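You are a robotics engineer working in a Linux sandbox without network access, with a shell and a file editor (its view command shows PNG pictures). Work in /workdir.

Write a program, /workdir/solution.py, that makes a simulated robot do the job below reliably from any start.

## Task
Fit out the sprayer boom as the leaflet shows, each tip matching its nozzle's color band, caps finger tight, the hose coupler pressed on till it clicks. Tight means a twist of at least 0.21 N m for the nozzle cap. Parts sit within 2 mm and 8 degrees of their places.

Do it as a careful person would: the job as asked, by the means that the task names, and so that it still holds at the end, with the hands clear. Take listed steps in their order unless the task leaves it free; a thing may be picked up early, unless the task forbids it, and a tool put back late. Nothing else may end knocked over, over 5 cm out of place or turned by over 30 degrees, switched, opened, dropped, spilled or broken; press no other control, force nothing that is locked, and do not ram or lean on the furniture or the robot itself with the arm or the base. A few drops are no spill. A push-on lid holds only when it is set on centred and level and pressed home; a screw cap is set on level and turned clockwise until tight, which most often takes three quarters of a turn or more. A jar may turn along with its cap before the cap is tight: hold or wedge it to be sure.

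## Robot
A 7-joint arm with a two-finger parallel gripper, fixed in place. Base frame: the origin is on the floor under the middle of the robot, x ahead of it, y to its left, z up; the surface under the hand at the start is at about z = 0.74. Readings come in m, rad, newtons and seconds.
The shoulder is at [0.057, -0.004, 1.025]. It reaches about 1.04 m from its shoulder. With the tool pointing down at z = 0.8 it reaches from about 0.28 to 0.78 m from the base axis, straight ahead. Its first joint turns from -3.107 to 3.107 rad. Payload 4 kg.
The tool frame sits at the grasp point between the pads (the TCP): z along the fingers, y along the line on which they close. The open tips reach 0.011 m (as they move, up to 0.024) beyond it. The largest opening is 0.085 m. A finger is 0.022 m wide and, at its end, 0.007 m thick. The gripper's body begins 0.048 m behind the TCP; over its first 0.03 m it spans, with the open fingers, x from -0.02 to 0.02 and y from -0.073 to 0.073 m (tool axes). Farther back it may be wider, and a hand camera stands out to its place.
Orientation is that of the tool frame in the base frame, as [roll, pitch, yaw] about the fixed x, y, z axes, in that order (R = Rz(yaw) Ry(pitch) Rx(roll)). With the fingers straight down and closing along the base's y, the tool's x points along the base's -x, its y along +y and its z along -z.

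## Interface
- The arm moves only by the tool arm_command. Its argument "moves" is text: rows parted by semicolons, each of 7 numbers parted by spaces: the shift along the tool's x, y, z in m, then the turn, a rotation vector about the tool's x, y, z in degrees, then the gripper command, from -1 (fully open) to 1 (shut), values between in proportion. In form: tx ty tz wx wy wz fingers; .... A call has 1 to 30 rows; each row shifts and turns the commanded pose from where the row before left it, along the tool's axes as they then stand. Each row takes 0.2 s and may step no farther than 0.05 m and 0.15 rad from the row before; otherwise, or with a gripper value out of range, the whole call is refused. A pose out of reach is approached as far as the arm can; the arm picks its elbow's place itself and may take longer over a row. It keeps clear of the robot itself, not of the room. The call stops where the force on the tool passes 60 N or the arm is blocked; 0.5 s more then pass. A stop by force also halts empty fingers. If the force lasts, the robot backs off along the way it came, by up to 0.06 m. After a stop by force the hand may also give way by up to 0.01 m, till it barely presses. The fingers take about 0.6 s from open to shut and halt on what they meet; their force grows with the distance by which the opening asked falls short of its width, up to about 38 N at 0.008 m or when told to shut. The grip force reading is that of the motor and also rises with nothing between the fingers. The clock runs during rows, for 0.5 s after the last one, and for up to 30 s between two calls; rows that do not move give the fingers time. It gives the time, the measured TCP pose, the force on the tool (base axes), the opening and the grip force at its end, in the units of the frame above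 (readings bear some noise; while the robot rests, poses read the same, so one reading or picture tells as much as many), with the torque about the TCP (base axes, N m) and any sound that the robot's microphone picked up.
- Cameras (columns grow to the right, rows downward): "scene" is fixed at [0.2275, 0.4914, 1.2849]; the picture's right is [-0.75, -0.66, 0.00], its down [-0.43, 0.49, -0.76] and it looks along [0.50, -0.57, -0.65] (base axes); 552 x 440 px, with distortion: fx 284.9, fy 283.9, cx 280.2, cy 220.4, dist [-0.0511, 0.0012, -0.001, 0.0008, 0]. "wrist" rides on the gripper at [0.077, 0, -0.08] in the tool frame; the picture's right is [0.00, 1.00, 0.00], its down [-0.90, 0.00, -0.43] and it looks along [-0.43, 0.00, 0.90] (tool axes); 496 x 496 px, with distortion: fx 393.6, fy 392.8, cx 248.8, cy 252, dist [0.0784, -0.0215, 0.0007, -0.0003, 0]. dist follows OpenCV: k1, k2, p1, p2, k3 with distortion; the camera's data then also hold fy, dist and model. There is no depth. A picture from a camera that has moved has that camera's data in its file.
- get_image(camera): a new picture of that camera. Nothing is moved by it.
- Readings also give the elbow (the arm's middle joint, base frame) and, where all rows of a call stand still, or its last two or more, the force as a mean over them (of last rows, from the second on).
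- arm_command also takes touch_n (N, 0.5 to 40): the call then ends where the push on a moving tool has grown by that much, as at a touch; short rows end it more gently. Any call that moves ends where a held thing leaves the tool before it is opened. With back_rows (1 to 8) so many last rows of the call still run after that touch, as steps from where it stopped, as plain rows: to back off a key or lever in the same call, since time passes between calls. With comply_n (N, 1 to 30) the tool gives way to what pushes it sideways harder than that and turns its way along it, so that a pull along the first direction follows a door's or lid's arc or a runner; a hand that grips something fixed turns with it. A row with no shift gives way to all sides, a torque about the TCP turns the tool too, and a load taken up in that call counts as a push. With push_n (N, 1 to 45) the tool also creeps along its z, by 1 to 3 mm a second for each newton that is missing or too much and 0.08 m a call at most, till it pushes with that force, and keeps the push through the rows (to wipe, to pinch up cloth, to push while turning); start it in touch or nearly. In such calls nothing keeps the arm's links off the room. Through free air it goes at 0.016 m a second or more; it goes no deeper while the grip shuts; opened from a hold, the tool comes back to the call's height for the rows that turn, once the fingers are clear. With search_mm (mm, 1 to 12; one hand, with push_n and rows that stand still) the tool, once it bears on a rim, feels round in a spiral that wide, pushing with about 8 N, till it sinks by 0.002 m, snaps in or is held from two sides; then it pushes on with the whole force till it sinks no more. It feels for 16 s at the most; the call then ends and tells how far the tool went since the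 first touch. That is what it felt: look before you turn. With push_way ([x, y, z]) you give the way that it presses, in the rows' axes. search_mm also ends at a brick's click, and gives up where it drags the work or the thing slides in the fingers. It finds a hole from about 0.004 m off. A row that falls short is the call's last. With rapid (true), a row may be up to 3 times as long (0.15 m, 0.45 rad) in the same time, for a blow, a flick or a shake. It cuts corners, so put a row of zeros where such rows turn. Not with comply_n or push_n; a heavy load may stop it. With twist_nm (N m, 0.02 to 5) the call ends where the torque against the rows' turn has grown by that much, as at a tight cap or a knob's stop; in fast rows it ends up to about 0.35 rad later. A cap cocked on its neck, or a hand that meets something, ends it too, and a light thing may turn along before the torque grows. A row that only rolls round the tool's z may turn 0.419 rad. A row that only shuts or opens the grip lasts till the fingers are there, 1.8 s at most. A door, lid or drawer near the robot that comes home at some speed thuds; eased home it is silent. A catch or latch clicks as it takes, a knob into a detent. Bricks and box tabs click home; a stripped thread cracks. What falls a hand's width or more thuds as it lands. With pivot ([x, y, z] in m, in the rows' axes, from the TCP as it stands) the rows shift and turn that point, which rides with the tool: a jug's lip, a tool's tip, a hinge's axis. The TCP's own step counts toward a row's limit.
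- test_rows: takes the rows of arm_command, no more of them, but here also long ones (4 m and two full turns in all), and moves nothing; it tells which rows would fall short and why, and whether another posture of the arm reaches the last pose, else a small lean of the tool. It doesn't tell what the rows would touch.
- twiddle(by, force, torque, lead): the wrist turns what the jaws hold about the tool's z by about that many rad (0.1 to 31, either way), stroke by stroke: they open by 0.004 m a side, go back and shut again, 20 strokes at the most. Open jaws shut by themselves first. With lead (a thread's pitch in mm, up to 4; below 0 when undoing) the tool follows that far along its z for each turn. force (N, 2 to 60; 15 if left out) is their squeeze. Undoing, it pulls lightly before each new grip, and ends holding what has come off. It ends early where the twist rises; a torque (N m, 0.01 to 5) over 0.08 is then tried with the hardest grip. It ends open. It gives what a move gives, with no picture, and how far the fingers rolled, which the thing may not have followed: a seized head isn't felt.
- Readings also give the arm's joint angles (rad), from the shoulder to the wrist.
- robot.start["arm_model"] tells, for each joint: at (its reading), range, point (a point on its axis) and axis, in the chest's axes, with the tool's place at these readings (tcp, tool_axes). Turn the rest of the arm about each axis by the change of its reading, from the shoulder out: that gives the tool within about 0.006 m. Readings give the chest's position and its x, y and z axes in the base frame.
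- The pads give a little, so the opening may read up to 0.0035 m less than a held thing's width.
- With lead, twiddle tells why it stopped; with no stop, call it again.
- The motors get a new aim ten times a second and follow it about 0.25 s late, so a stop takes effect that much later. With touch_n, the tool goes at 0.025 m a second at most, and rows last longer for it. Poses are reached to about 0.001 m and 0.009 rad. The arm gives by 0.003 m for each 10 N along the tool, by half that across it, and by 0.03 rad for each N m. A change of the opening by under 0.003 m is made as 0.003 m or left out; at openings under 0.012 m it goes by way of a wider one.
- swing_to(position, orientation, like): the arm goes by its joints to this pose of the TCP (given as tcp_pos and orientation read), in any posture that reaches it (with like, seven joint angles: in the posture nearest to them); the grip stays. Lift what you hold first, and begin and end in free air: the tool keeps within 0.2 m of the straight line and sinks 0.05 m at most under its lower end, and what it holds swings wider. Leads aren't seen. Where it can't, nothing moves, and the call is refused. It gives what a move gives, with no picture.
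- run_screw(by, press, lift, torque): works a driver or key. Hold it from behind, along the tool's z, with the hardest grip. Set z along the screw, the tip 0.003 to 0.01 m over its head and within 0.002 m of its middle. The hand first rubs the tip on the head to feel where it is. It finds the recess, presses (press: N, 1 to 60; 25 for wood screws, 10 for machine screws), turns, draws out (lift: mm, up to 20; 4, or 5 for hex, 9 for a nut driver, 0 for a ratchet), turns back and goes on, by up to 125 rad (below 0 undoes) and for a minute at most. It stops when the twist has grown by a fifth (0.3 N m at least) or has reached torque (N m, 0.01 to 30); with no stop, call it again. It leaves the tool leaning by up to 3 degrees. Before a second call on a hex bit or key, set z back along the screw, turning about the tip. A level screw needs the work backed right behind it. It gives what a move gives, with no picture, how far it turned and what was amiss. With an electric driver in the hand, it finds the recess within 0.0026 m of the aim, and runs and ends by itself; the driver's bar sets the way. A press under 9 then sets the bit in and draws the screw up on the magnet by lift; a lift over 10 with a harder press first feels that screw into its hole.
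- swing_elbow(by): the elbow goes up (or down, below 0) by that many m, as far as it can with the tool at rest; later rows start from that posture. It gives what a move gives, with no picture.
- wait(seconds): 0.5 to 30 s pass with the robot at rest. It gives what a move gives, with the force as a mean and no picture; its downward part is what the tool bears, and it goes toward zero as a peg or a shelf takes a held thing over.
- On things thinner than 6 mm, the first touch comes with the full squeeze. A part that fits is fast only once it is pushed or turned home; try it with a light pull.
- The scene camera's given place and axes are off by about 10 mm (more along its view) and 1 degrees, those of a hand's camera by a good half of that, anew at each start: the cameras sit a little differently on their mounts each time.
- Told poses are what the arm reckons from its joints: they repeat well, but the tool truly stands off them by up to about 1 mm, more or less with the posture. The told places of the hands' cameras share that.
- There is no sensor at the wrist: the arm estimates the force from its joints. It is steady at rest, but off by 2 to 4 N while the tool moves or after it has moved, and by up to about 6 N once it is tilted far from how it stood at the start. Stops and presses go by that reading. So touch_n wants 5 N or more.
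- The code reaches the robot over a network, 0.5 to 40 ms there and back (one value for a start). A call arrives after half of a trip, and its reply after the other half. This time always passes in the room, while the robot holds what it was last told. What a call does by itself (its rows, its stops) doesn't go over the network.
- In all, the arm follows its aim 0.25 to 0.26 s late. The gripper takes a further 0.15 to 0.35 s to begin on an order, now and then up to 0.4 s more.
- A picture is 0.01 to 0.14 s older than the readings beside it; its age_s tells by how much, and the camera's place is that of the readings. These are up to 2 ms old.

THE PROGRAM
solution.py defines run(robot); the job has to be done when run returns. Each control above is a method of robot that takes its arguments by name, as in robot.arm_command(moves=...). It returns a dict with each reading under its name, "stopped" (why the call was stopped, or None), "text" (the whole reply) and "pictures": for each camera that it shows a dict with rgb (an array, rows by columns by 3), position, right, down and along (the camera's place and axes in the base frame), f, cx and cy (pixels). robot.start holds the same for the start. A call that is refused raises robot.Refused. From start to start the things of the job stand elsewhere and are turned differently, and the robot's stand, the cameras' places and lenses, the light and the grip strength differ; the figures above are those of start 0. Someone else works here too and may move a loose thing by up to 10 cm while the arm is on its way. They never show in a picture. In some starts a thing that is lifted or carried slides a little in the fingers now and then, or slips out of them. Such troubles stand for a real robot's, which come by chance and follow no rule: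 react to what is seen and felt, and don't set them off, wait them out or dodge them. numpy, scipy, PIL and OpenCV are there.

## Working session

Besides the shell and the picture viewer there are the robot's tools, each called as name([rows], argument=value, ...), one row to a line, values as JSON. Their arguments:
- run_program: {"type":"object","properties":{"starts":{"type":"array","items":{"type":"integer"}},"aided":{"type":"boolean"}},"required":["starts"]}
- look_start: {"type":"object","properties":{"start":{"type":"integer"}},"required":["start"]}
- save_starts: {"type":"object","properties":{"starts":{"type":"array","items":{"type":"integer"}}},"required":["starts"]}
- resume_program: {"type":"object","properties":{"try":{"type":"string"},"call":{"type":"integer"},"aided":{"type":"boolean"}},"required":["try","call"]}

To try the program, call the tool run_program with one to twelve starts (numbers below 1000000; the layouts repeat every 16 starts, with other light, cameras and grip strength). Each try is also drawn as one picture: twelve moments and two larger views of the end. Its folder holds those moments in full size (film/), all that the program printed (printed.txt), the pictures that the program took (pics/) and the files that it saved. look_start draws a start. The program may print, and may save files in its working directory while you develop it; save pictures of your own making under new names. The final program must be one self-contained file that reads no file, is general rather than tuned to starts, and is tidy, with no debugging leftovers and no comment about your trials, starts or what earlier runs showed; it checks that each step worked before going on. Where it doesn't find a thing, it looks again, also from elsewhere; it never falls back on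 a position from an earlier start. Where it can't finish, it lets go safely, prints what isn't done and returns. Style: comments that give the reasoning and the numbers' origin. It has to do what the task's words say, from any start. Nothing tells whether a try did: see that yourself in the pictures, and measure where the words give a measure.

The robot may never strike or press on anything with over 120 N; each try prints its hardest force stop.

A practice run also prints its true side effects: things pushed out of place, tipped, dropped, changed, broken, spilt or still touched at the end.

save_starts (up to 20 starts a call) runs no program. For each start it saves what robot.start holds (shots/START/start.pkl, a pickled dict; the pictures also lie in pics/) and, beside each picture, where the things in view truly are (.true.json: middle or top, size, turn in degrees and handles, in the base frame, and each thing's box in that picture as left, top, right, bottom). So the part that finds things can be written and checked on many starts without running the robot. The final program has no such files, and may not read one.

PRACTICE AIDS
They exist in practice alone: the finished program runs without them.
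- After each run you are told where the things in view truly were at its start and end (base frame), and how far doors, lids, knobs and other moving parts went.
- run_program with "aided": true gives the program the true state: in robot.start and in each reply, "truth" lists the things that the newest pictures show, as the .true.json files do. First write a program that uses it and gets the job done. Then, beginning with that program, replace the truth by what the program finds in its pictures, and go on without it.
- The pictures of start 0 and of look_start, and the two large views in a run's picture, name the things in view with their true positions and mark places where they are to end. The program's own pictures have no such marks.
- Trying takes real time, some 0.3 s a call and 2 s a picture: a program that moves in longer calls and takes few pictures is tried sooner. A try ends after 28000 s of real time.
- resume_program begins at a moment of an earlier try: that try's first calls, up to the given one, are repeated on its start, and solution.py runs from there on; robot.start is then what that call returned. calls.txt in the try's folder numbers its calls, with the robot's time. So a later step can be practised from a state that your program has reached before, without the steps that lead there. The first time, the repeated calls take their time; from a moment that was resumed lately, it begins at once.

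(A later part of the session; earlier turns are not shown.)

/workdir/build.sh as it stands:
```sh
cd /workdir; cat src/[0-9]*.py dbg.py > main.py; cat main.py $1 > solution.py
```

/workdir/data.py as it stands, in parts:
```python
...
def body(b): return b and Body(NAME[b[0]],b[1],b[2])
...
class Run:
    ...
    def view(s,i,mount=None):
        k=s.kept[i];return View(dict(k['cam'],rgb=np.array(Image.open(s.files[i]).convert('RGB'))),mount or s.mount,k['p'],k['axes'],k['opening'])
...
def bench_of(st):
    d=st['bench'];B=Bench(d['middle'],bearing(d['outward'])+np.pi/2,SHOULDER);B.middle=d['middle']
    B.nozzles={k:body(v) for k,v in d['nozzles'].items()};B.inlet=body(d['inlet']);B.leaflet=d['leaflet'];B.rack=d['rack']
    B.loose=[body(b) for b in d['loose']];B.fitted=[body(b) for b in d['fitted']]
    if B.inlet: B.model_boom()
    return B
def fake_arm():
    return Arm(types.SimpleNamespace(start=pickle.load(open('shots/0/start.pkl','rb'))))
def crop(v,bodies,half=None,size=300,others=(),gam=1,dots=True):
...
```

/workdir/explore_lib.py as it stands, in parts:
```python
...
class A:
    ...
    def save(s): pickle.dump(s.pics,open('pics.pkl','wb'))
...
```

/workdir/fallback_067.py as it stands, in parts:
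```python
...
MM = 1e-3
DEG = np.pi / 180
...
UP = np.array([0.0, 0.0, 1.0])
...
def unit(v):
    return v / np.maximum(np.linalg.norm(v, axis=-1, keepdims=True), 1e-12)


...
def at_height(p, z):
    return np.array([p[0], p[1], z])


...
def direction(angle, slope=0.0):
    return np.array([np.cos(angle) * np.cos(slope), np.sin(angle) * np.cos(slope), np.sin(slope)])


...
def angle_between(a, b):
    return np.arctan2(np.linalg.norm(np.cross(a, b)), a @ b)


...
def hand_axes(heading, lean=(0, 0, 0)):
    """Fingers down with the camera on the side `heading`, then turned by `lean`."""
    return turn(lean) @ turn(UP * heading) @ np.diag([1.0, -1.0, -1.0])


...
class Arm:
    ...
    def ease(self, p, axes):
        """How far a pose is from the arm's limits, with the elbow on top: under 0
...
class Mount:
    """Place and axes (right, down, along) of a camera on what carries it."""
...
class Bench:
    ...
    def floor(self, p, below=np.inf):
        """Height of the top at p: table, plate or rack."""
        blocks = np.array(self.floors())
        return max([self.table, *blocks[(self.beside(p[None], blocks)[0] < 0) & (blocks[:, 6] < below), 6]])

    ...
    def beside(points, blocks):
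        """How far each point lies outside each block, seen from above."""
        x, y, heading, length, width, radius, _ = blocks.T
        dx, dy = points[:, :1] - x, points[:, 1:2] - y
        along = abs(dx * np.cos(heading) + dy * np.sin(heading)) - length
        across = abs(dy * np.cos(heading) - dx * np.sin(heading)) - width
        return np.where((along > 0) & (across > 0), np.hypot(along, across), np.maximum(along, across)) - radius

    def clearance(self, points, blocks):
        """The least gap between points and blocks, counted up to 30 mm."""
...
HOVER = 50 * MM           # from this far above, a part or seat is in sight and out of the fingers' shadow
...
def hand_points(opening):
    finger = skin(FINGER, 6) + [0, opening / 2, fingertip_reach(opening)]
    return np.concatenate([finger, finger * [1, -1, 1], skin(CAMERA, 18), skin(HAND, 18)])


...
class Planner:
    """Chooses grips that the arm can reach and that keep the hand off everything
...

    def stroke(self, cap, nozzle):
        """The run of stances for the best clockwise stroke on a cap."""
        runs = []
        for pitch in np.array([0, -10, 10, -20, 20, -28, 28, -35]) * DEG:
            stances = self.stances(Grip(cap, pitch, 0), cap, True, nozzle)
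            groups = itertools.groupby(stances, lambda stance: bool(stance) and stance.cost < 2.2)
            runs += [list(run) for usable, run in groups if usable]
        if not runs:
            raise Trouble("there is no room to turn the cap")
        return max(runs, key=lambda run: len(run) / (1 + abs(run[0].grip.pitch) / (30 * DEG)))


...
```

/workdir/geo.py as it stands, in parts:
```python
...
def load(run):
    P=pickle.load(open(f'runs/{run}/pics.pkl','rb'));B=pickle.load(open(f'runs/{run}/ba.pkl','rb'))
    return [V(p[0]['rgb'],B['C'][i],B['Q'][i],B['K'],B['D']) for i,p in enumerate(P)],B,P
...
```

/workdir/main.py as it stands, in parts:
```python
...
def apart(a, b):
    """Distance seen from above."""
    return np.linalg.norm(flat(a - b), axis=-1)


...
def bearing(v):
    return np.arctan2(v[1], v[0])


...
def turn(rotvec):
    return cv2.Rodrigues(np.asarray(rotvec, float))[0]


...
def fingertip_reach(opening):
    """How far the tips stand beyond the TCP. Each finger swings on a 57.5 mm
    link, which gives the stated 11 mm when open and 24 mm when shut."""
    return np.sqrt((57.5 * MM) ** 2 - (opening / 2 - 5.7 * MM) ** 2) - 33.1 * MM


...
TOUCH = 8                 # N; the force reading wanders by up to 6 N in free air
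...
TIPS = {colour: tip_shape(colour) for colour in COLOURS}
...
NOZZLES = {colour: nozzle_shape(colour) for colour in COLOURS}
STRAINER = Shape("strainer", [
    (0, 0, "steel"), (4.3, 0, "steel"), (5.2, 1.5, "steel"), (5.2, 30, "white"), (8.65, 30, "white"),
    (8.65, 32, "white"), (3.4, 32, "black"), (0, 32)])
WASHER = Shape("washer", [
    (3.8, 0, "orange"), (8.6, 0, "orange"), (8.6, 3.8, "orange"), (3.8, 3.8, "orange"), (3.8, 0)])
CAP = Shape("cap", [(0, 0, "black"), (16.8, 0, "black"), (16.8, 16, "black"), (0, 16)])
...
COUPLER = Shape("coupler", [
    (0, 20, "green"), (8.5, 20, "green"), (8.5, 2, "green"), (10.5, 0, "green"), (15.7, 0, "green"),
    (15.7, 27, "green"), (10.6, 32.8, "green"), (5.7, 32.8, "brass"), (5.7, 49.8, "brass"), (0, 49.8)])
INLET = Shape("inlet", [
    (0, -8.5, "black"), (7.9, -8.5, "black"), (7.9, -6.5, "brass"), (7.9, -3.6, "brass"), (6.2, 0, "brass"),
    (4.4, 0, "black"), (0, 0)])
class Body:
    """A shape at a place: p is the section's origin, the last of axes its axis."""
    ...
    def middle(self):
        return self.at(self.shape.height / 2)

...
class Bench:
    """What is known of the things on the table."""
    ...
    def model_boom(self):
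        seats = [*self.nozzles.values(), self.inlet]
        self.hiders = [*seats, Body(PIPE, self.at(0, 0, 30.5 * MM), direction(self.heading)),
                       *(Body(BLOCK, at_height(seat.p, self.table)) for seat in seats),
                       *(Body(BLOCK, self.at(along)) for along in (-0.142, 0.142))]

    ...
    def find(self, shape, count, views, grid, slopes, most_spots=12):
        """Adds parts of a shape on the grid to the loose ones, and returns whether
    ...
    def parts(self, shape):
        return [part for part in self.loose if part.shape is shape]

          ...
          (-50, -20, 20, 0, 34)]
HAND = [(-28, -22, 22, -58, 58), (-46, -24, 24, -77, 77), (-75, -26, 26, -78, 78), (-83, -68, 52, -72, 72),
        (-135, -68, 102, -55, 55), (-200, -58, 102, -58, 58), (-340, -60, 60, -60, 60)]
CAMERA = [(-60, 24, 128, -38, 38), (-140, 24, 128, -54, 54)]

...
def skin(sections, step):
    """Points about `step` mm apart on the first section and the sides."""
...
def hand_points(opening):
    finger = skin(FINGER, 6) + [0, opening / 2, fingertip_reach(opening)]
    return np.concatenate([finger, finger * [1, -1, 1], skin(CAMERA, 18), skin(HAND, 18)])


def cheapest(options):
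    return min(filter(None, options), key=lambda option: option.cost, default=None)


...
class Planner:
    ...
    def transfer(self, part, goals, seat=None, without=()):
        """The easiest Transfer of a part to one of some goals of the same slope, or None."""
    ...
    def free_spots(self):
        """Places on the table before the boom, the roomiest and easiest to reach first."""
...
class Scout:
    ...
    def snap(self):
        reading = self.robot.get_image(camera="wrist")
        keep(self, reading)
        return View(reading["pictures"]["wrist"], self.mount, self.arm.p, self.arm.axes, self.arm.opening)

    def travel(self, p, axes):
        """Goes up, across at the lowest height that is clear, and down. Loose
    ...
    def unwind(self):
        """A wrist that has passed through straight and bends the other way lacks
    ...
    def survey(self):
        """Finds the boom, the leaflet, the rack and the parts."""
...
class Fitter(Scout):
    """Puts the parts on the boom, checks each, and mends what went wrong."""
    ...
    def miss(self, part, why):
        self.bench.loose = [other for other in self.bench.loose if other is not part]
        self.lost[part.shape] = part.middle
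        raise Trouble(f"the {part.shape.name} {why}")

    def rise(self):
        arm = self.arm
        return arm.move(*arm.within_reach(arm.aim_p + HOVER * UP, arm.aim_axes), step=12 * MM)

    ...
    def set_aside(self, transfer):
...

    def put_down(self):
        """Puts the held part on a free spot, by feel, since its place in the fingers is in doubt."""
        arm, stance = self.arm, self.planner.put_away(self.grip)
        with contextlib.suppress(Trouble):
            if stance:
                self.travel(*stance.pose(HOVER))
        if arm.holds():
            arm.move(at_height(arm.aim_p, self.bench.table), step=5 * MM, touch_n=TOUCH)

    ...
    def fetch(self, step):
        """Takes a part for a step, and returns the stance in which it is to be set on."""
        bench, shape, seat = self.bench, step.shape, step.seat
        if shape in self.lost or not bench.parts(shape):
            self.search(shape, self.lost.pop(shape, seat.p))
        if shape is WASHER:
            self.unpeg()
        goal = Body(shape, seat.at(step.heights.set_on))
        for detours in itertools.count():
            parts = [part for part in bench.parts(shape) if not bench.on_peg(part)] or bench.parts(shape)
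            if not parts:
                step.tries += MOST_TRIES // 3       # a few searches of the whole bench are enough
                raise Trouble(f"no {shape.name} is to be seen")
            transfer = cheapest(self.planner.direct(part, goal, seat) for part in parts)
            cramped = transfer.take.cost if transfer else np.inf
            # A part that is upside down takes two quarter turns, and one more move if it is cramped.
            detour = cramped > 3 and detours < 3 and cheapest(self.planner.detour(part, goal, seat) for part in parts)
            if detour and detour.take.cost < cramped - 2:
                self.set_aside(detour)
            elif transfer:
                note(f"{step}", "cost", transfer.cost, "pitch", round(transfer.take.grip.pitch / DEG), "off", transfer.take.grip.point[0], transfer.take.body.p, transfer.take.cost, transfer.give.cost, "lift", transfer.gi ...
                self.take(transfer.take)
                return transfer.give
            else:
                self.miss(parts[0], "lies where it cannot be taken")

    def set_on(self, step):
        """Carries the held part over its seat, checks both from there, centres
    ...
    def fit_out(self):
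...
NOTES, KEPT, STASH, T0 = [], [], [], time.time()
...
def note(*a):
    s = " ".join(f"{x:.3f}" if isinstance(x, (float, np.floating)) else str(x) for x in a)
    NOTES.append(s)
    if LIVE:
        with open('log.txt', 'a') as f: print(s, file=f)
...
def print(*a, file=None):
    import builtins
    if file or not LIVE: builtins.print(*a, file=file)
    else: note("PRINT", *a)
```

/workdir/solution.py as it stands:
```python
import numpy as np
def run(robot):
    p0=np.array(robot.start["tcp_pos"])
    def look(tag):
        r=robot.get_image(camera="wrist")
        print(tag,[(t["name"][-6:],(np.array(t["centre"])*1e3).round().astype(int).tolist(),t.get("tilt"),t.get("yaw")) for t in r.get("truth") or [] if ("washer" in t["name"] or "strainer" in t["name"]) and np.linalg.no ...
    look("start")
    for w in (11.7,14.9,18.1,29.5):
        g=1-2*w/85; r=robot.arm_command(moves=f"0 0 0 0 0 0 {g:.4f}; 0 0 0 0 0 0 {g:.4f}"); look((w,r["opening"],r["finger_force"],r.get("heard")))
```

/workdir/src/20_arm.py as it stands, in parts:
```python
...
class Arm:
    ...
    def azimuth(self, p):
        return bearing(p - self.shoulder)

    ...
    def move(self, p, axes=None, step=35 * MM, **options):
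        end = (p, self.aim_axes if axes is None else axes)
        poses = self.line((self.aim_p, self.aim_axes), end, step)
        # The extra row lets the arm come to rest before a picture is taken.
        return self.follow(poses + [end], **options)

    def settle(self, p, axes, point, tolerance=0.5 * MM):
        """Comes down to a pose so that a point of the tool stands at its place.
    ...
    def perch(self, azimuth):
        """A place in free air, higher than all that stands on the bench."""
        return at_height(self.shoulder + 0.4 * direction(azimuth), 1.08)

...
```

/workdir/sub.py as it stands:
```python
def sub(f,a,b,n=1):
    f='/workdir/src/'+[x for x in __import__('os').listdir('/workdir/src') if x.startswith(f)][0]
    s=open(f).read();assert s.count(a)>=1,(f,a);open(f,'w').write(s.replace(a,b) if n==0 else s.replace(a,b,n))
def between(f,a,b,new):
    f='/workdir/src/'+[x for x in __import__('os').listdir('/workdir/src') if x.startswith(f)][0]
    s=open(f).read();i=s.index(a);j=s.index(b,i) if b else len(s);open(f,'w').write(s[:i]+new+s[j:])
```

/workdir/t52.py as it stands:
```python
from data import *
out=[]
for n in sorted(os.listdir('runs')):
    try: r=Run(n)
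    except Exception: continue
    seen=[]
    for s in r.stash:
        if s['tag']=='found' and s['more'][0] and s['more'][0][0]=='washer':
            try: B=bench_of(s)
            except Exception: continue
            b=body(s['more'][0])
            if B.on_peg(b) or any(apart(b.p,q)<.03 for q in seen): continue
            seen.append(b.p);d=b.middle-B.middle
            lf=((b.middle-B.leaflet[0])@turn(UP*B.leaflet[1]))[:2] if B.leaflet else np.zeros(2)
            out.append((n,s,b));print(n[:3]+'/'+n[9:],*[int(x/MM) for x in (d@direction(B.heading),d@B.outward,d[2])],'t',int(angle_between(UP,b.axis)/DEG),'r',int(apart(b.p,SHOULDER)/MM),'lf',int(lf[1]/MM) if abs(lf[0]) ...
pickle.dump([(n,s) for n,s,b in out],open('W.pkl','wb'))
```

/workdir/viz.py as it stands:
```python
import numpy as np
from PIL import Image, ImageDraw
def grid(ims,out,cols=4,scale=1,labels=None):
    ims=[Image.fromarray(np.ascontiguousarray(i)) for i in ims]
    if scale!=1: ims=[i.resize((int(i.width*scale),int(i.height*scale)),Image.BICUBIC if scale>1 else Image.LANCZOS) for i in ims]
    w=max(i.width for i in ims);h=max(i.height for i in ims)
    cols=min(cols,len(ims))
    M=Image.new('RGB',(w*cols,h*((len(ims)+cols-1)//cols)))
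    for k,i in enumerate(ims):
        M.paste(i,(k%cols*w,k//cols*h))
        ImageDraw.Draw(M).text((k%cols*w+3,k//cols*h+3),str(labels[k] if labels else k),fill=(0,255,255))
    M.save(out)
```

resume_program(try="080_start823", call=297, aided=true)

```text
start 823: the program ran to its end; ended at 676 s after 9 calls; force stops 0; side effects: none; picture: runs/084_start823/film.png
truly, at the start (base frame, m): nozzle strainer middle [0.6, 0.328, 0.756], turned -162.0 degrees; sealing washer middle [0.511, 0.223, 0.769], turned -72.0 degrees; red spray tip middle [0.544, -0.158, 0.748], turned -126.0 degrees; nozzle strainer middle [0.716, 0.445, 0.756], turned -130.0 degrees; sealing washer middle [0.524, 0.185, 0.769], turned -72.0 degrees; yellow spray tip middle [0.51, -0.03, 0.748], turned 10.0 degrees; nozzle strainer middle [0.599, 0.431, 0.756], turned 176.0 degrees; blue spray tip middle [0.506, 0.011, 0.748], turned -99.0 degrees; nozzle cap middle [0.607, 0.093, 0.748], turned 122.0 degrees; nozzle cap middle [0.551, 0.016, 0.748], turned -10.0 degrees; nozzle cap middle [0.594, -0.073, 0.748], turned 75.0 degrees; hose coupler middle [0.49, -0.085, 0.755], turned 98.0 degrees; nozzle rack middle [0.505, 0.242, 0.756], turned -72.0 degrees
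truly, at the end (base frame, m): sealing washer middle [0.715, -0.1, 0.742], turned -130.0 degrees; yellow spray tip middle [0.51, -0.03, 0.748], turned 10.0 degrees; nozzle strainer middle [0.69, -0.041, 0.806], turned 121.0 degrees; blue spray tip middle [0.506, 0.011, 0.748], turned -99.0 degrees; nozzle cap middle [0.607, 0.093, 0.748], turned 122.0 degrees; nozzle cap middle [0.69, 0.34, 0.824], turned -57.0 degrees; nozzle cap middle [0.594, -0.073, 0.748], turned 75.0 degrees; hose coupler middle [0.49, -0.085, 0.755], turned 98.0 degrees; leaflet middle [0.875, 0.23, 0.873], turned -94.0 degrees; nozzle rack middle [0.506, 0.242, 0.756], turned -72.0 degrees; bump knob middle [0.51, -0.42, 0.751], turned -90.0 degrees
start [('washer', [690, -40, 831], 2, -109.0), ('rainer', [691, -40, 806], 0, 132.0)]
(11.7, 0.0121, 0.2, 'thud') [('washer', [715, -100, 742], 0, -130.0), ('rainer', [690, -41, 806], 0, 121.0)]
(14.9, 0.0151, 0.0, None) [('washer', [715, -100, 742], 0, -130.0), ('rainer', [690, -41, 806], 0, 121.0)]
(18.1, 0.018, 0.0, None) [('washer', [715, -100, 742], 0, -130.0), ('rainer', [690, -41, 806], 0, 121.0)]
(29.5, 0.0292, 0.2, None) [('washer', [715, -100, 742], 0, -130.0), ('rainer', [690, -41, 806], 0, 121.0)]
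```

```bash
cd /workdir && cat runs/083*/printed.txt runs/084*/printed.txt
```

```text
start [('rainer', [641, 10, 806], 0, 100.0), ('washer', [640, 10, 831], 3, -108.0)]
(11.7, 0.0145, 10.3, None) [('rainer', [641, 10, 806], 0, 100.0), ('washer', [640, 10, 831], 2, -108.0)]
(14.9, 0.0152, 0.1, None) [('rainer', [641, 10, 806], 0, 99.0), ('washer', [640, 10, 824], 0, -103.0)]
(18.1, 0.0185, 0.0, None) [('rainer', [641, 10, 806], 0, 99.0), ('washer', [640, 10, 824], 0, -103.0)]
(29.5, 0.029, 0.1, None) [('rainer', [641, 10, 806], 0, 99.0), ('washer', [640, 10, 824], 0, -103.0)]
start [('washer', [690, -40, 831], 2, -109.0), ('rainer', [691, -40, 806], 0, 132.0)]
(11.7, 0.0121, 0.2, 'thud') [('washer', [715, -100, 742], 0, -130.0), ('rainer', [690, -41, 806], 0, 121.0)]
(14.9, 0.0151, 0.0, None) [('washer', [715, -100, 742], 0, -130.0), ('rainer', [690, -41, 806], 0, 121.0)]
(18.1, 0.018, 0.0, None) [('washer', [715, -100, 742], 0, -130.0), ('rainer', [690, -41, 806], 0, 121.0)]
(29.5, 0.0292, 0.2, None) [('washer', [715, -100, 742], 0, -130.0), ('rainer', [690, -41, 806], 0, 121.0)]
```

```bash
cd /workdir && cat > t59.py <<'E'
from data import *
for n in sorted(x for x in os.listdir('runs') if x.startswith('080')):
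    r=Run(n);T=np.array([float(l.split()[1]) for l in open(r.dir+'/calls.txt') if 'arm_command' in l]);o=[]
    for i,k in enumerate(r.kept[:-1]):
        if k['who'][0]=='set_on' and k['held'][0]=='washer':
            t=T[T<=r.kept[i+1]['t']+.06];o.append(' '.join(f'{x:.1f}' for x in np.diff(t)[-6:-2]))
    print(n[9:],' | '.join(o))
E
python t59.py; grep -h "^SOFT\|^VS\|^CASES" exp_w1[0-9].py | cut -c1-200; for f in 14 15 16 17 18; do echo "-- $f"; grep -E "set_opening|if v ==|elif v" exp_w$f.py | cut -c1-220; done
```

```text
816 1.4 1.6 1.4 1.1 | 1.6 1.6 0.9 1.3 | 1.4 1.4 1.4 1.1
817 1.4 1.6 1.5 1.3 | 0.9 1.4 0.9 1.3 | 0.9 1.5 0.9 1.1
818 1.4 1.4 1.4 1.1 | 0.9 1.4 0.9 1.5 | 1.4 1.0 1.4 1.3
819 1.5 1.4 1.4 1.4 | 1.4 1.4 1.0 1.1 | 1.4 1.4 1.0 1.3
820 2.0 1.4 0.9 1.3 | 1.4 0.9 0.9 1.3 | 1.4 0.9 1.5 1.1
821 1.4 0.9 1.4 1.3 | 1.5 1.4 1.4 1.3 | 1.4 0.9 1.4 1.3
822 0.9 1.5 0.9 1.3 | 1.5 1.4 1.5 1.3
823 1.6 1.4 1.4 1.3 | 1.5 0.9 1.4 1.3 | 1.5 1.4 1.4 1.4 | 1.5 1.4 1.5 1.3
824 1.4 1.5 1.4 1.1 | 0.9 1.4 1.4 1.3 | 0.9 1.4 0.9 1.4
825 1.5 1.4 0.9 1.3 | 1.4 1.0 1.4 1.3 | 1.5 1.0 1.4 1.3
826 1.4 1.5 0.9 1.3 | 1.4 0.9 0.9 1.2 | 1.4 1.5 0.9 1.3
827 1.5 0.9 1.4 1.4 | 1.5 1.0 0.9 1.3 | 1.9 1.4 1.0 1.3
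SOFT, OFF, GAP = 1, 0.7, 0.3
SOFT, OFF, GAP = 1, 0, 0.3
VS = itertools.cycle(RNG.permutation(list("EF")))
-- 14
    arm.set_opening(o + GAP * MM); m = look(); o2 = arm.opening
-- 15
    a = look(); arm.set_opening(22 * MM); F.grip = None; m = look()
    arm.set_opening(45 * MM); arm.settle(p0 + 0.3 * MM * UP, A, g.point)
    arm.set_opening(3 * MM); o2 = arm.opening; st = arm.reading["stopped"]
-- 16
    arm.set_opening(22 * MM); F.grip = None; a = look()
    arm.move(arm.aim_p + 10 * MM * UP); arm.set_opening(3 * MM)
    F.rise(); arm.set_opening(0.04)
-- 17
    a = look(); arm.set_opening(21 * MM); F.grip = None
    arm.set_opening(26 * MM); ok = arm.settle(p, A, q)
    arm.set_opening(7 * MM); o2 = arm.opening; st = arm.reading["stopped"]
-- 18
    a = look(); arm.set_opening(21 * MM); F.grip = None
    arm.set_opening(34 * MM); ok = arm.settle(p, A, q)
    arm.set_opening(7 * MM); o2 = arm.opening; st = arm.reading["stopped"]
```

```bash
cd /workdir && cp fallback_067.py solution.py; grep -l "pickle.loads\|base64" *.py | head; grep -n "arm_model" exp*.py | head -5 | cut -c1-200; python - <<'E'
from sub import *
sub('60','''    def stroke(self, cap, nozzle):
''','''    def rake(self, part):
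        """For a part that the pads cannot get round: the tool's pose with one
        corner of the shut fingertips on it, and the shift that draws it to the
        roomiest place; or None."""
        arm, bench = self.arm, self.bench
        start = at_height(part.middle, bench.floor(part.middle, below=part.bottom + 3 * MM) + 0.5 * MM)
        blocks = bench.blocks([part])
        blocks = blocks[blocks[:, 6] > start[2]]
        hands = []
        for lean, heading, side in itertools.product((35, 20, 50), range(0, 360, 20), range(22, 360, 45)):
            axes = hand_axes(heading * DEG, lean * DEG * direction((heading + side) * DEG))
            points = hand_points(0) @ axes.T
            corner = points[points[:, 2].argmin()]
            if np.linalg.norm(corner) < 30 * MM and arm.ease(start - corner + HOVER * UP, axes) > 0:
                hands.append((axes, corner, points - corner))
        paths = [np.outer(np.linspace(0, length, 7), direction(angle * DEG))
                 for angle in range(0, 360, 15) for length in (0.03, 0.06, 0.12)]
        rooms = [bench.beside(start + path, blocks).min(axis=1) for path in paths]
        # Where its middle is out of reach, the part is drawn by its near edge.
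        for share, (path, room) in itertools.product((0, 0.7), sorted(zip(paths, rooms), key=lambda way: -way[1][-1])):
            if room.min() < min(room[0], part.shape.radius) - MM or room[-1] < room[0] + 5 * MM:
                continue
            stops = start + path + share * part.shape.radius * unit(path[-1])
            for axes, corner, points in hands:
                if all(bench.clearance(stop + points, blocks) > MM and arm.ease(stop - corner, axes) > 0
                       for stop in stops):
                    return stops[0] - corner, axes, path[-1]
        return None

    def stroke(self, cap, nozzle):
''')
E
sh build.sh; cp fallback_067.py solution.py; python t52.py > /dev/null; cat > t60.py <<'E'
from data import *
W=pickle.load(open('W.pkl','rb'));print(len(W))
for j in map(int,sys.argv[1:]):
    n,s=W[j];B=bench_of(s);w=B.loose[-1];P=Planner(fake_arm(),B,Mount(*s['mount'][:2]));t=time.time();r=P.rake(w)
    print(j,n,round(time.time()-t),r and (round(angle_between(-UP,r[1][:,2])/DEG),np.array([r[2]@direction(B.heading),r[2]@B.outward])*1000),flush=True)
E
OMP_NUM_THREADS=1 timeout 500 python t60.py 74 13 49 59 65 57
```

```text
exp_w.py
exp_unwind.py:3:    if "arm_model" not in robot.start: robot.start["arm_model"] = {'at': [-0.70092, 0.63216, -1.56207, 1.4371, 0.63617, 1.67325, 2.35707], 'range': [[-3.05433, 3.05433], [-2.19911, 2.1
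exp_unwind2.py:3:    if "arm_model" not in robot.start: robot.start["arm_model"] = {'at': [-0.70092, 0.63216, -1.56207, 1.4371, 0.63617, 1.67325, 2.35707], 'range': [[-3.05433, 3.05433], [-2.19911, 2.
exp_w.py:3:    robot.start.setdefault("arm_model",pickle.loads(MODEL))
76
74 080_start822 4 None
13 027_start10 0 (35, array([ 84.88, -84.82]))
49 062_start713 3 None
59 062_start720 0 None
65 066_start1012 2 None
57 062_start719 1 (35, array([-103.98,   59.91]))
```

```bash
cd /workdir && cat > t61.py <<'E'
from data import *
W=pickle.load(open('W.pkl','rb'));arm=fake_arm()
for j in (74,49,59,65):
    n,s=W[j];bench=bench_of(s);part=bench.loose[-1]
    start = at_height(part.middle, bench.floor(part.middle, below=part.bottom + 3 * MM) + 0.5 * MM)
    blocks = bench.blocks([part]);blocks = blocks[blocks[:, 6] > start[2]];G=[]
    for lean, heading, side in itertools.product((35, 20, 50), range(0, 360, 20), range(22, 360, 45)):
        axes = hand_axes(heading * DEG, lean * DEG * direction((heading + side) * DEG))
        points = hand_points(0) @ axes.T;corner = points[points[:, 2].argmin()]
        if np.linalg.norm(corner) < 30 * MM: G.append((round(bench.clearance(start+points-corner,blocks)/MM,1),round(arm.ease(start - corner + HOVER * UP, axes),2),round(arm.ease(start - corner, axes),2),lean,heading,side))
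    G=np.array(sorted(G,reverse=True));print(j,start,'room',bench.beside(start[None],blocks).min()*1000,len(G),(G[:,1]>0).sum(),G[:2].tolist(),G[G[:,1]>0][:3].tolist())
E
python t61.py
```

```text
74 [ 0.68 -0.04  0.74] room 3.743948400367326 324 184 [[-3.3, 0.58, 0.35, 50.0, 20.0, 292.0], [-4.0, 1.0, 1.0, 35.0, 320.0, 22.0]] [[-3.3, 0.58, 0.35, 50.0, 20.0, 292.0], [-4.0, 1.0, 1.0, 35.0, 320.0, 22.0], [-4.0, 1.0, 1.0, 35.0, 300.0, 22.0]]
49 [0.72 0.13 0.74] room 12.114708165691782 324 146 [[-1.6, 1.0, 1.0, 35.0, 80.0, 157.0], [-1.6, 0.25, 0.04, 35.0, 260.0, 337.0]] [[-1.6, 1.0, 1.0, 35.0, 80.0, 157.0], [-1.6, 0.25, 0.04, 35.0, 260.0, 337.0], [-1.7, 1.0, 1.0, 35.0, 280.0, 22.0]]
59 [0.54 0.29 0.74] room 3.0077236727441488 324 230 [[-2.5, 1.0, 1.0, 20.0, 0.0, 292.0], [-2.5, 0.3, 0.3, 20.0, 180.0, 112.0]] [[-2.5, 1.0, 1.0, 20.0, 0.0, 292.0], [-2.5, 0.3, 0.3, 20.0, 180.0, 112.0], [-2.8, 1.0, 1.0, 20.0, 0.0, 247.0]]
65 [0.73 0.22 0.75] room -1.542095024800445 324 123 [[-10.7, -0.36, -0.96, 50.0, 20.0, 247.0], [-10.7, -0.72, -1.49, 50.0, 340.0, 292.0]] [[-10.8, 1.0, 1.0, 35.0, 300.0, 22.0], [-10.8, 0.94, 0.71, 35.0, 120.0, 202.0], [-11.0, 0.78, 0.56, 50.0, 0.0, 247.0]]
```

```bash
cd /workdir && python - <<'E'
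from sub import *
between('60','    def rake(self, part):','    def stroke(self','''    def rake(self, part):
        """For a part that the pads cannot get round: the tool's pose with one
        corner of the shut fingertips on it, and the shift that draws it to the
        roomiest place; or None."""
        arm, bench, start = self.arm, self.bench, part.middle - 1.4 * MM * UP     # deep in a washer's hole
        blocks = bench.blocks([part])
        blocks = blocks[blocks[:, 6] > part.bottom + 3 * MM]
        hands = []
        for lean, heading, side in itertools.product((35, 20, 50), range(0, 360, 20), range(15, 360, 30)):
            axes = hand_axes(heading * DEG, lean * DEG * direction((heading + side) * DEG))
            points = hand_points(0) @ axes.T
            corner = points[points[:, 2].argmin()]
            if np.linalg.norm(corner) < 30 * MM and arm.ease(start - corner + HOVER * UP, axes) > 0:
                hands.append((axes, corner, points - corner))
        paths = [np.outer(np.linspace(0, length, 7), direction(angle * DEG))
                 for angle in range(0, 360, 15) for length in (0.02, 0.04, 0.08, 0.12)]
        rooms = [bench.beside(start + path, blocks).min(axis=1) for path in paths]
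        # Where its middle is out of reach, the part is drawn by its near edge.
        for share, (path, room) in itertools.product((0, 0.7), sorted(zip(paths, rooms), key=lambda way: -way[1][-1])):
            if room.min() > min(room[0], part.shape.radius) - MM and room[-1] > room[0] + 5 * MM:
                stops = start + path + share * part.shape.radius * unit(path[-1])
                for axes, corner, points in hands:
                    if all(bench.clearance(stop + points, blocks) > 0 and arm.ease(stop - corner, axes) > 0
                           for stop in stops):
                        return stops[0] - corner, axes, path[-1]
        return None

''')
E
sh build.sh; cp fallback_067.py solution.py; OMP_NUM_THREADS=1 timeout 500 python t60.py 74 13 49 59 65 57
```

```text
76
74 080_start822 3 (35, array([-115.9,  -31.1]))
13 027_start10 0 (35, array([ 84.88, -84.82]))
49 062_start713 5 None
59 062_start720 0 (20, array([-120.  ,   -0.22]))
65 066_start1012 3 None
57 062_start719 0 (35, array([-120.  ,   -0.11]))
```

```bash
cd /workdir && sed 's/^W=/main.HAND[:3]=[(-28,-22,22,-44,44),(-46,-24,24,-55,55),(-75,-26,26,-68,68)]\nW=/' t60.py > t60b.py; OMP_NUM_THREADS=1 python t60b.py 49 65; cat > t62.py <<'E'
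from data import *
W=pickle.load(open('W.pkl','rb'));ims=[]
for j in (49,59,65,57):
    n,s=W[j];r=Run(n);w=body(s['more'][0]);ims+=[np.vstack([crop(r.view(s['n']-k),[w],60*MM,240,dots=False) for k in (1,3)])]
    print(j,n,[l.split()[0] for l in open(r.dir+'/calls.txt') if abs(float(l.split()[1])-s['t'])<.11], len(s['bench']['fitted']))
Image.fromarray(np.hstack(ims)).save('v/a.png')
E
python t62.py
```

```text
76
49 062_start713 4 (35, array([ 10.04, -17.3 ]))
65 066_start1012 4 None
49 062_start713 ['727', '728'] 6
59 062_start720 ['132', '133'] 1
65 066_start1012 ['447', '448'] 7
57 062_start719 ['619', '620'] 6
```

View /workdir/v/a.png

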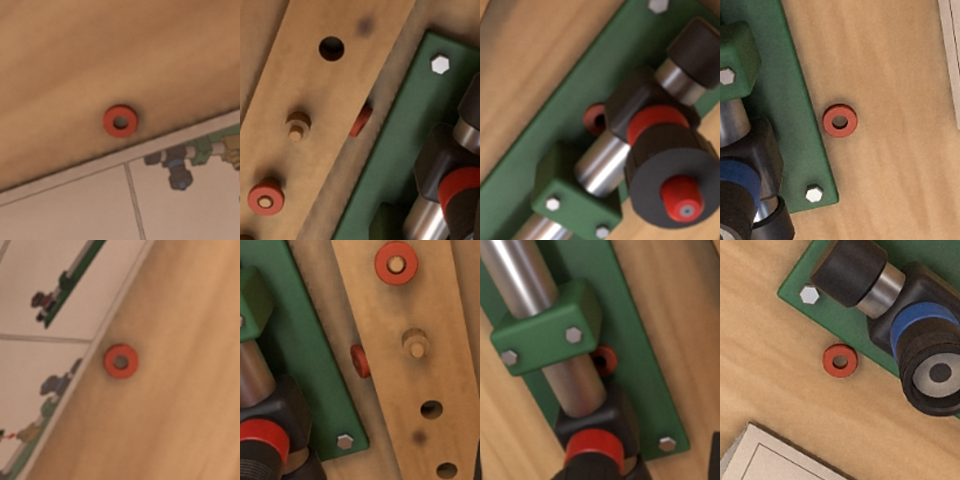

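```bash
cd /workdir && python - <<'E'
from sub import *
between('60','HAND = [','CAMERA = [','''KNUCKLES = [(-28, -22, 22, -58, 58), (-46, -24, 24, -77, 77), (-75, -26, 26, -78, 78)]
SHUT_KNUCKLES = [(-28, -22, 22, -44, 44), (-46, -24, 24, -55, 55), (-75, -26, 26, -68, 68)]
WRIST = [(-83, -68, 52, -72, 72), (-135, -68, 102, -55, 55), (-200, -58, 102, -58, 58), (-340, -60, 60, -60, 60)]
''')
sub('60','''    return np.concatenate([finger, finger * [1, -1, 1], skin(CAMERA, 18), skin(HAND, 18)])
''','''    body = skin((KNUCKLES if opening else SHUT_KNUCKLES) + WRIST, 18)
    return np.concatenate([finger, finger * [1, -1, 1], skin(CAMERA, 18), body])
''')
sub('70','''    def put_down(self):
''','''    def rake(self, part):
        """Draws a cramped part into the open with a fingertip, if there is room for one."""
        arm, stroke = self.arm, self.planner.rake(part)
        if stroke:
            p, axes, shift = stroke
            note(" rake", p, shift, angle_between(-UP, axes[:, 2]) / DEG)
            arm.width = 0
            self.travel(p + HOVER * UP, axes)
            if not arm.move(p, step=MM, touch_n=TOUCH):
                arm.move(arm.aim_p - 1.5 * MM * UP)       # which bears on it with about 5 N
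            note("  on it", (arm.p - p) / MM, arm.force)
            arm.move(arm.aim_p + shift, step=4.5 * MM, touch_n=20)
            note("  drawn", (arm.p - p - shift) / MM, arm.force)
            self.rise()
            part.p += shift

    def put_down(self):
''')
sub('70','''            else:
                self.miss(parts[0], "lies where it cannot be taken")
''','''            else:
                self.rake(parts[0])
                self.miss(parts[0], "lies where it cannot be taken")
''')
E
cat > mkres.py <<'E'
import pickle,sys
W=pickle.load(open('W.pkl','rb'));S=[]
for j in map(int,sys.argv[1:]):
    n,s=W[j];S.append(s);print(n,[l.split()[0] for l in open(f'runs/{n}/calls.txt') if abs(float(l.split()[1])-s['t'])<.11][0])
st=pickle.load(open('shots/0/start.pkl','rb'))
open('exp_res.py','w').write(f'''
STATES, MODEL = pickle.loads({pickle.dumps((S,st['arm_model']))!r})
NAME = {{s.name: s for s in [STRAINER, WASHER, CAP, COUPLER, INLET, *TIPS.values(), *NOZZLES.values()]}}
def run(robot):
    body = lambda b: Body(NAME[b[0]], b[1], b[2])
    robot.start["arm_model"] = MODEL; robot.start["pictures"] = robot.get_image(camera="wrist")["pictures"]
    s = min(STATES, key=lambda s: abs(s["t"] - robot.start["t"])); d = s["bench"]; F = Fitter(robot)
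    F.mount = Mount(*s["mount"][:2]); F.mount.gains = s["mount"][2]
    B = F.bench = Bench(d["middle"], bearing(d["outward"]) + np.pi / 2, F.arm.shoulder); B.middle = d["middle"]
    B.nozzles = {{k: body(v) for k, v in d["nozzles"].items()}}; B.inlet = body(d["inlet"]); B.leaflet = d["leaflet"]; B.rack = d["rack"]
    B.loose = [body(b) for b in d["loose"]]; B.fitted = [body(b) for b in d["fitted"]]; B.model_boom(); n = len(B.fitted)
    F.survey = lambda: None
    F.undone = lambda: [s for s in F.steps[n:n + 1] if s.part not in B.fitted and s.tries < 5]
    F.fit_out(); note("RESULT", len(B.fitted) - n); F.travel(F.arm.perch(1.2), hand_axes(1.2))
''')
E
python mkres.py 74 49 59 57; sh build.sh exp_res.py
```

```text
080_start822 345
062_start713 727
062_start720 132
062_start719 619
```

resume_program(try="080_start822", call=345)

```text
start 822: the program ran to its end; ended at 1282 s after 145 calls; force stops 0; side effects: none; picture: runs/085_start822/film.png
truly, at the start (base frame, m): nozzle strainer middle [0.556, 0.541, 0.756], turned -102.0 degrees; sealing washer middle [0.522, 0.34, 0.769], turned -82.0 degrees; red spray tip middle [0.501, 0.111, 0.748], turned -137.0 degrees; nozzle strainer middle [0.404, 0.277, 0.756], turned 123.0 degrees; sealing washer middle [0.528, 0.301, 0.769], turned -82.0 degrees; yellow spray tip middle [0.398, 0.073, 0.748], turned 98.0 degrees; nozzle strainer middle [0.449, 0.257, 0.756], turned 102.0 degrees; sealing washer middle [0.533, 0.261, 0.769], turned -82.0 degrees; blue spray tip middle [0.447, 0.078, 0.748], turned 65.0 degrees; nozzle cap middle [0.594, -0.116, 0.748], turned -117.0 degrees; nozzle cap middle [0.416, -0.007, 0.748], turned 25.0 degrees; nozzle cap middle [0.463, 0.175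, 0.748], turned -114.0 degrees; hose coupler middle [0.491, -0.086, 0.755], turned 43.0 degrees; nozzle rack middle [0.52, 0.36, 0.756], turned -82.0 degrees
truly, at the end (base frame, m): nozzle strainer middle [0.64, 0.2, 0.806], turned -121.0 degrees; red spray tip middle [0.64, 0.39, 0.834], turned -130.0 degrees; sealing washer middle [0.528, 0.301, 0.769], turned -82.0 degrees; yellow spray tip middle [0.398, 0.073, 0.748], turned 98.0 degrees; blue spray tip middle [0.447, 0.078, 0.748], turned 65.0 degrees; nozzle cap middle [0.594, -0.116, 0.748], turned -117.0 degrees; nozzle cap middle [0.416, -0.007, 0.748], turned 25.0 degrees; nozzle cap middle [0.64, 0.39, 0.824], turned -173.0 degrees; hose coupler middle [0.491, -0.086, 0.755], turned 43.0 degrees
```

resume_program(try="062_start719", call=619)

```text
start 719: the program ran to its end; ended at 2144 s after 93 calls; force stops 0; side effects: none; picture: runs/086_start719/film.png
truly, at the start (base frame, m): nozzle strainer middle [0.604, -0.024, 0.756], turned 31.0 degrees; sealing washer middle [0.554, 0.325, 0.769], turned -93.0 degrees; red spray tip middle [0.49, -0.098, 0.748], turned 53.0 degrees; nozzle strainer middle [0.451, 0.367, 0.756], turned 53.0 degrees; yellow spray tip middle [0.566, 0.069, 0.748], turned -85.0 degrees; nozzle strainer middle [0.561, 0.184, 0.756], turned 69.0 degrees; blue spray tip middle [0.604, 0.029, 0.748], turned -42.0 degrees; nozzle cap middle [0.598, 0.12, 0.748], turned -66.0 degrees; nozzle cap middle [0.468, 0.258, 0.748], turned -16.0 degrees; nozzle cap middle [0.489, 0.047, 0.748], turned -125.0 degrees; hose coupler middle [0.621, -0.147, 0.755], turned -23.0 degrees; bump knob middle [0.51, -0.42, 0.751], turned -90.0 degrees
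truly, at the end (base frame, m): sealing washer middle [0.55, 0.326, 0.769], turned -113.0 degrees; red spray tip middle [0.69, 0.34, 0.834], turned -26.0 degrees; nozzle cap middle [0.598, 0.12, 0.748], turned -66.0 degrees; nozzle cap middle [0.69, 0.34, 0.824], turned -107.0 degrees; nozzle cap middle [0.563, 0.304, 0.766], turned -68.0 degrees; hose coupler middle [0.621, -0.147, 0.755], turned -23.0 degrees
```

```bash
cd /workdir; cat > rk.sh <<'E'
for d in $(ls runs | tail -$1); do echo "== $d"; grep -E "rake|on it|drawn|^the|TROUBLE|RESULT|detour|STOP|^find.* (0\.[6-9]|1\.0)[0-9]* \[" runs/$d/log.txt | cut -c1-130 | head -24; done
E
sh rk.sh 2
```

```text
== 085_start822
 rake [ 0.6674 -0.0541  0.7698] [-0.   -0.08  0.  ] 50.000
  on it [ 0.4418 -0.373   2.7353] [-0.1  0.1  4.8]
  drawn [ 0.0418 -0.873   0.9353] [0.5 1.5 1.1]
TROUBLE the washer lies where it cannot be taken
find washer [ 0.6759 -0.0432  0.7462] 0.645 [ 0.2452 -0.9348  0.2568]
find washer [ 0.6769 -0.0422  0.7462] 0.930 [ 0.2191 -0.6863  0.6936]
find washer [ 0.6779 -0.0422  0.7462] 0.640 [-0.4688  0.8822 -0.0453]
find washer [ 0.6779 -0.0422  0.7462] 0.980 [ 0.2263 -0.6719  0.7052]
 rake [ 0.6673 -0.0541  0.7698] [-0.   -0.08  0.  ] 50.000
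  on it [ 0.8176 -0.2901  2.5612] [-1.2 -0.1  5.1]
  drawn [ 0.5176 -0.9901  0.2612] [0.8 0.8 1.2]
TROUBLE the washer lies where it cannot be taken
find washer [ 0.6758 -0.0432  0.7462] 0.749 [0. 0. 1.]
find washer [ 0.6768 -0.0422  0.7462] 0.907 [ 0.161  -0.7079  0.6878]
find washer [ 0.6777 -0.0421  0.7462] 0.627 [-0.1586  0.9833 -0.089 ]
find washer [ 0.6777 -0.0421  0.7462] 0.980 [ 0.1826 -0.6927  0.6977]
 rake [ 0.6672 -0.054   0.7699] [-0.   -0.08  0.  ] 50.000
  on it [ 0.9494 -0.0585  2.7118] [-0.2  1.   6.5]
  drawn [ 0.8494  0.0415 -0.4882] [-0.5  0.7  0.6]
TROUBLE the washer lies where it cannot be taken
find washer [ 0.6767 -0.0422  0.7462] 0.933 [ 0.1723 -0.6962  0.6969]
find washer [ 0.6775 -0.0423  0.7462] 0.643 [ 0.0866 -0.9955  0.0388]
find washer [ 0.6775 -0.0423  0.7462] 0.980 [ 0.1931 -0.681   0.7064]
 rake [ 0.667  -0.0542  0.7698] [-0.   -0.08  0.  ] 50.000
== 086_start719
 rake [ 0.7404 -0.054   0.7668] [-0.   -0.12  0.  ] 35.000
  on it [ 0.3788 -0.2313  0.4703] [ 0.3  1.7 -1.3]
  drawn [0.1788 0.0687 0.3703] [ 0.   2.5 -1.9]
TROUBLE the washer lies where it cannot be taken
find washer [ 0.7354 -0.0488  0.7465] 0.953 [0. 0. 1.]
find washer [ 0.7378 -0.0471  0.7465] 0.988 [0. 0. 1.]
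 rake [ 0.7408 -0.0574  0.7668] [-0.   -0.12  0.  ] 35.000
  on it [0.2936 0.0344 0.5703] [ 0.3  1.7 -0.6]
  drawn [-0.3064 -0.1656 -0.0297] [ 0.8  2.3 -1.5]
TROUBLE the washer lies where it cannot be taken
find washer [ 0.7358 -0.0553  0.7465] 0.990 [0. 0. 1.]
find washer [ 0.7348 -0.0522  0.7465] 0.982 [0. 0. 1.]
 rake [ 0.7407 -0.0622  0.7668] [-0.   -0.12  0.  ] 35.000
  on it [0.2246 0.3146 0.5703] [ 2.9  1.8 -2. ]
  drawn [ 0.1246  0.1146 -0.1297] [ 0.5  2.  -2.4]
TROUBLE the washer lies where it cannot be taken
find washer [ 0.7356 -0.0541  0.7465] 0.957 [0. 0. 1.]
find washer [ 0.7377 -0.0524  0.7465] 1.000 [0. 0. 1.]
 rake [ 0.741  -0.0624  0.7668] [-0.   -0.12  0.  ] 35.000
  on it [-0.0505 -0.13    0.5703] [0.1 1.8 0.2]
  drawn [ 0.1495  0.17   -0.0297] [ 1.6  1.7 -0.6]
TROUBLE the washer lies where it cannot be taken
find washer [ 0.7359 -0.0632  0.7465] 0.963 [0. 0. 1.]
find washer [ 0.7357 -0.0614  0.7465] 0.982 [0. 0. 1.]
```

```bash
cd /workdir && python - <<'E'
from sub import *
between('60','    def rake(self, part):','    def stroke(self','''    def sweep(self, part, way, length, blocks):
        """The tool's first pose and its shift, for the shut fingertips to push a
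        part along the floor in the direction `way`, or None."""
        arm, bench, ahead = self.arm, self.bench, direction(way)
        leans = sorted(itertools.product((0, 15, -15, 30, -30), (0, 20, -20, 40, -40)), key=np.linalg.norm)
        for (roll, pitch), quarter in itertools.product(np.array(leans) * DEG, range(4)):
            axes = turn(roll * ahead) @ hand_axes(way + quarter * np.pi / 2, pitch * np.cross(UP, ahead))
            points = hand_points(0) @ axes.T
            heights = points[:, 2] - points[:, 2].min()
            tips = points[heights < 3 * MM]       # what meets even a flat washer
            p = at_height(part.middle - tips.mean(axis=0), part.bottom + 0.5 * MM - points[:, 2].min())
            if np.linalg.norm(tips, axis=1).max() > 30 * MM:      # the camera would be as low
                continue
            beside = p + points[heights < 2 * (part.middle[2] - part.bottom) + 3 * MM]
            back = next(back for back in itertools.count(0, 2 * MM)
                        if apart(beside - back * ahead, part.middle).min() > part.shape.radius + 1.5 * MM)
            if all(arm.ease(q, axes) > 0 and bench.clearance(q + points, blocks) > 0
                   and arm.ease(q + HOVER * UP, axes) > 0 for q in p + np.outer(np.linspace(-back, length, 9), ahead)):
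                return p - back * ahead, axes, (back + length) * ahead
        return None

    def shove(self, part):
        """The sweep that takes a cramped part to the roomiest place, or None."""
        blocks = self.bench.blocks([part])
        blocks = blocks[blocks[:, 6] > part.bottom + 3 * MM]
        options = []
        for way, length in itertools.product(np.arange(0, 360, 10) * DEG, (0.01, 0.04, 0.08)):
            path = part.middle + np.outer(np.linspace(0, length + 2 * part.shape.radius, 9), direction(way))
            room = self.bench.beside(path, blocks).min(axis=1)
            if room.min() > min(room[0], part.shape.radius) - MM:
                options.append((room[-1], way, length))
        sweeps = (self.sweep(part, way, length, blocks) for _, way, length in sorted(options, reverse=True))
        return next(filter(None, sweeps), None)

''')
between('70','    def rake(self, part):','    def put_down','''    def shove(self, part):
        """Pushes a part that the pads cannot get round into the open, if there is room for that."""
        arm, sweep = self.arm, self.planner.shove(part)
        if sweep:
            p, axes, shift = sweep
            note(" rake", p, shift, angle_between(-UP, axes[:, 2]) / DEG)
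            arm.width = 0
            self.travel(p + HOVER * UP, axes)
            if arm.settle(p, axes, fingertip_reach(0) * UP):
                arm.move(arm.aim_p + shift, step=4 * MM, touch_n=12)
                part.p += shift
            note("  drawn", (arm.p - p - shift) / MM, arm.force)
            self.rise()

''')
sub('70','self.rake(parts[0])','self.shove(parts[0])')
E
sh build.sh exp_res.py; sed -i 's/P.rake/P.shove/' t60.py;  OMP_NUM_THREADS=1 timeout 300 python t60.py 74 13 49 59 65 57
```

```text
76
74 080_start822 2 None
13 027_start10 0 (0, array([ 78.16, -65.54]))
49 062_start713 2 None
59 062_start720 1 None
65 066_start1012 1 None
57 062_start719 2 None
```

```bash
cd /workdir && cat > t63.py <<'E'
from data import *
W=pickle.load(open('W.pkl','rb'));arm=fake_arm()
for j in (74,49,57):
    n,s=W[j];bench=bench_of(s);part=bench.loose[-1];blocks=bench.blocks([part]);blocks=blocks[blocks[:,6]>part.bottom+3*MM];G=[]
    for way in np.arange(0,360,10)*DEG:
        ahead=direction(way);room=bench.beside(part.middle+np.outer(np.linspace(0,.027,9),ahead),blocks).min(axis=1)
        if room.min()<=min(room[0],part.shape.radius)-MM: continue
        for roll,pitch,q in itertools.product((0,15,-15,30,-30,45,-45),(0,20,-20,40,-40),range(8)):
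            axes=turn(roll*DEG*ahead)@hand_axes(way+q*np.pi/4,pitch*DEG*np.cross(UP,ahead));points=hand_points(0)@axes.T;h=points[:,2]-points[:,2].min();tips=points[h<3*MM]
            if np.linalg.norm(tips,axis=1).max()>30*MM: continue
            p=at_height(part.middle-tips.mean(axis=0),part.bottom+.5*MM-points[:,2].min())
            if min(arm.ease(p,axes),arm.ease(p+HOVER*UP,axes))<=0: continue
            b=p+points[h<2*(part.middle[2]-part.bottom)+3*MM];back=next(k for k in itertools.count(0,2*MM) if apart(b-k*ahead,part.middle).min()>part.shape.radius+1.5*MM)
            g,k=min((bench.clearance(p+k*ahead+points,blocks),k) for k in (-back,0,.01));G.append((g,round((way-bench.heading)/DEG)%360,roll,pitch,q,p+k*ahead+points))
    G.sort(key=lambda e:-e[0]);print(j,len(G))
    for g in G[:4]:
        D=np.maximum(bench.beside(g[5],blocks),g[5][:,2:]-blocks[:,6]);a,b=np.unravel_index(D.argmin(),D.shape);print('  ',round(g[0]/MM,1),*g[1:5],'pt',(hand_points(0)[a]/MM).round(),'top',round((blocks[b,6]-bench.table)/MM))
E
OMP_NUM_THREADS=1 timeout 400 python t63.py
```

```text
74 1224
   -3.4 330 15 -40 6 pt [ 12. -16.   9.] top 33
   -3.6 340 -15 -40 5 pt [ 12. -16.   9.] top 33
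   -4.9 330 0 -40 6 pt [-11.   4.  24.] top 8
   -4.9 340 0 -40 6 pt [-11.   4.  24.] top 8
49 1540
   -1.8 350 -30 0 0 pt [11. 13. 16.] top 33
   -1.8 350 -30 0 4 pt [-11. -13.  16.] top 33
   -2.0 180 30 -20 0 pt [-11. -13.  16.] top 33
   -2.0 180 30 -20 4 pt [11. 13. 16.] top 33
57 1453
   -2.3 350 -15 -40 6 pt [-24. -39. -46.] top 88
   -3.2 340 15 -40 6 pt [-6.  8. 24.] top 8
   -3.4 340 15 -40 0 pt [-11.  -8.  24.] top 8
   -4.4 340 -15 -20 6 pt [-25.  -9. -60.] top 88
```

```bash
cd /workdir && cat > exp_w21.py <<'E'

def run(robot):
    F = Fitter(robot); F.survey(); arm, B = F.arm, F.bench; F.planner = P = Planner(arm, B, F.mount)
    spot = P.free_spots()[0]
    F.set_aside(cheapest(P.transfer(w, [Body(WASHER, spot)]) for w in B.parts(WASHER)))
    def truth(p):
        arm.width = 0; F.travel(at_height(p, .86) - 0.03 * direction(arm.azimuth(p)), hand_axes(arm.azimuth(p))); F.snap()
        T = [t for t in KEPT[-1]["truth"] if "washer" in t["name"] and t["centre"][2] < .76]
        return np.array(T[0]["centre"]) if T else None
    w = truth(spot)
    for lean, side, rel, z in CASES:      # rel: drag way against the way the hand's body leans; z: corner over the table
        if w is None: break
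        way = bearing(spot - w) if apart(spot, w) > 4 * MM else B.heading
        opts = []
        for k in range(4):
            about = way + rel * DEG + np.pi / 2; h = about - (side * (-1) ** k + 180 * (k // 2)) * DEG
            axes = hand_axes(h, lean * DEG * direction(about)); pts = hand_points(0) @ axes.T
            c = pts[pts[:, 2] < pts[:, 2].min() + 1e-4].mean(axis=0); p = at_height(w, .74 + z * MM) - c
            if np.linalg.norm(c) < .03: opts.append((arm.ease(p, axes) - .1 * abs(arm.roll(p, h)), p, axes))
        e, p, axes = max(opts, key=lambda o: o[0])
        F.unwind(); F.travel(p + 15 * MM * UP, axes); f0 = arm.force[2]; arm.move(p, step=2 * MM); f1 = arm.force[2]; dz = (arm.p - p)[2] / MM
        arm.move(p + 0.03 * direction(way), step=4 * MM); f2 = arm.force[2]; F.rise(); n = truth(w)
        note("DR", lean, side, rel, z, f"f {f1 - f0:.0f} {f2 - f0:.0f} dz {dz:.1f}", n is not None and round((n - w) @ direction(way) / MM)); w = n
    F.travel(arm.perch(1.3), hand_axes(1.3))
CASES = [(0, 0, 0, 2.5), (0, 0, 0, 0.5), (35, 45, 0, 1), (35, 45, 0, -1), (35, 45, 90, -1), (35, 45, 180, -1), (20, 45, 0, 0), (35, 15, 0, 0), (35, 75, 0, 0), (50, 45, 0, 0), (25, 0, 0, 1.5), (25, 0, 90, 1.5), (25, 90, 0, 1.5)]
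E
sh build.sh exp_w21.py
```

```text
(no output)
```

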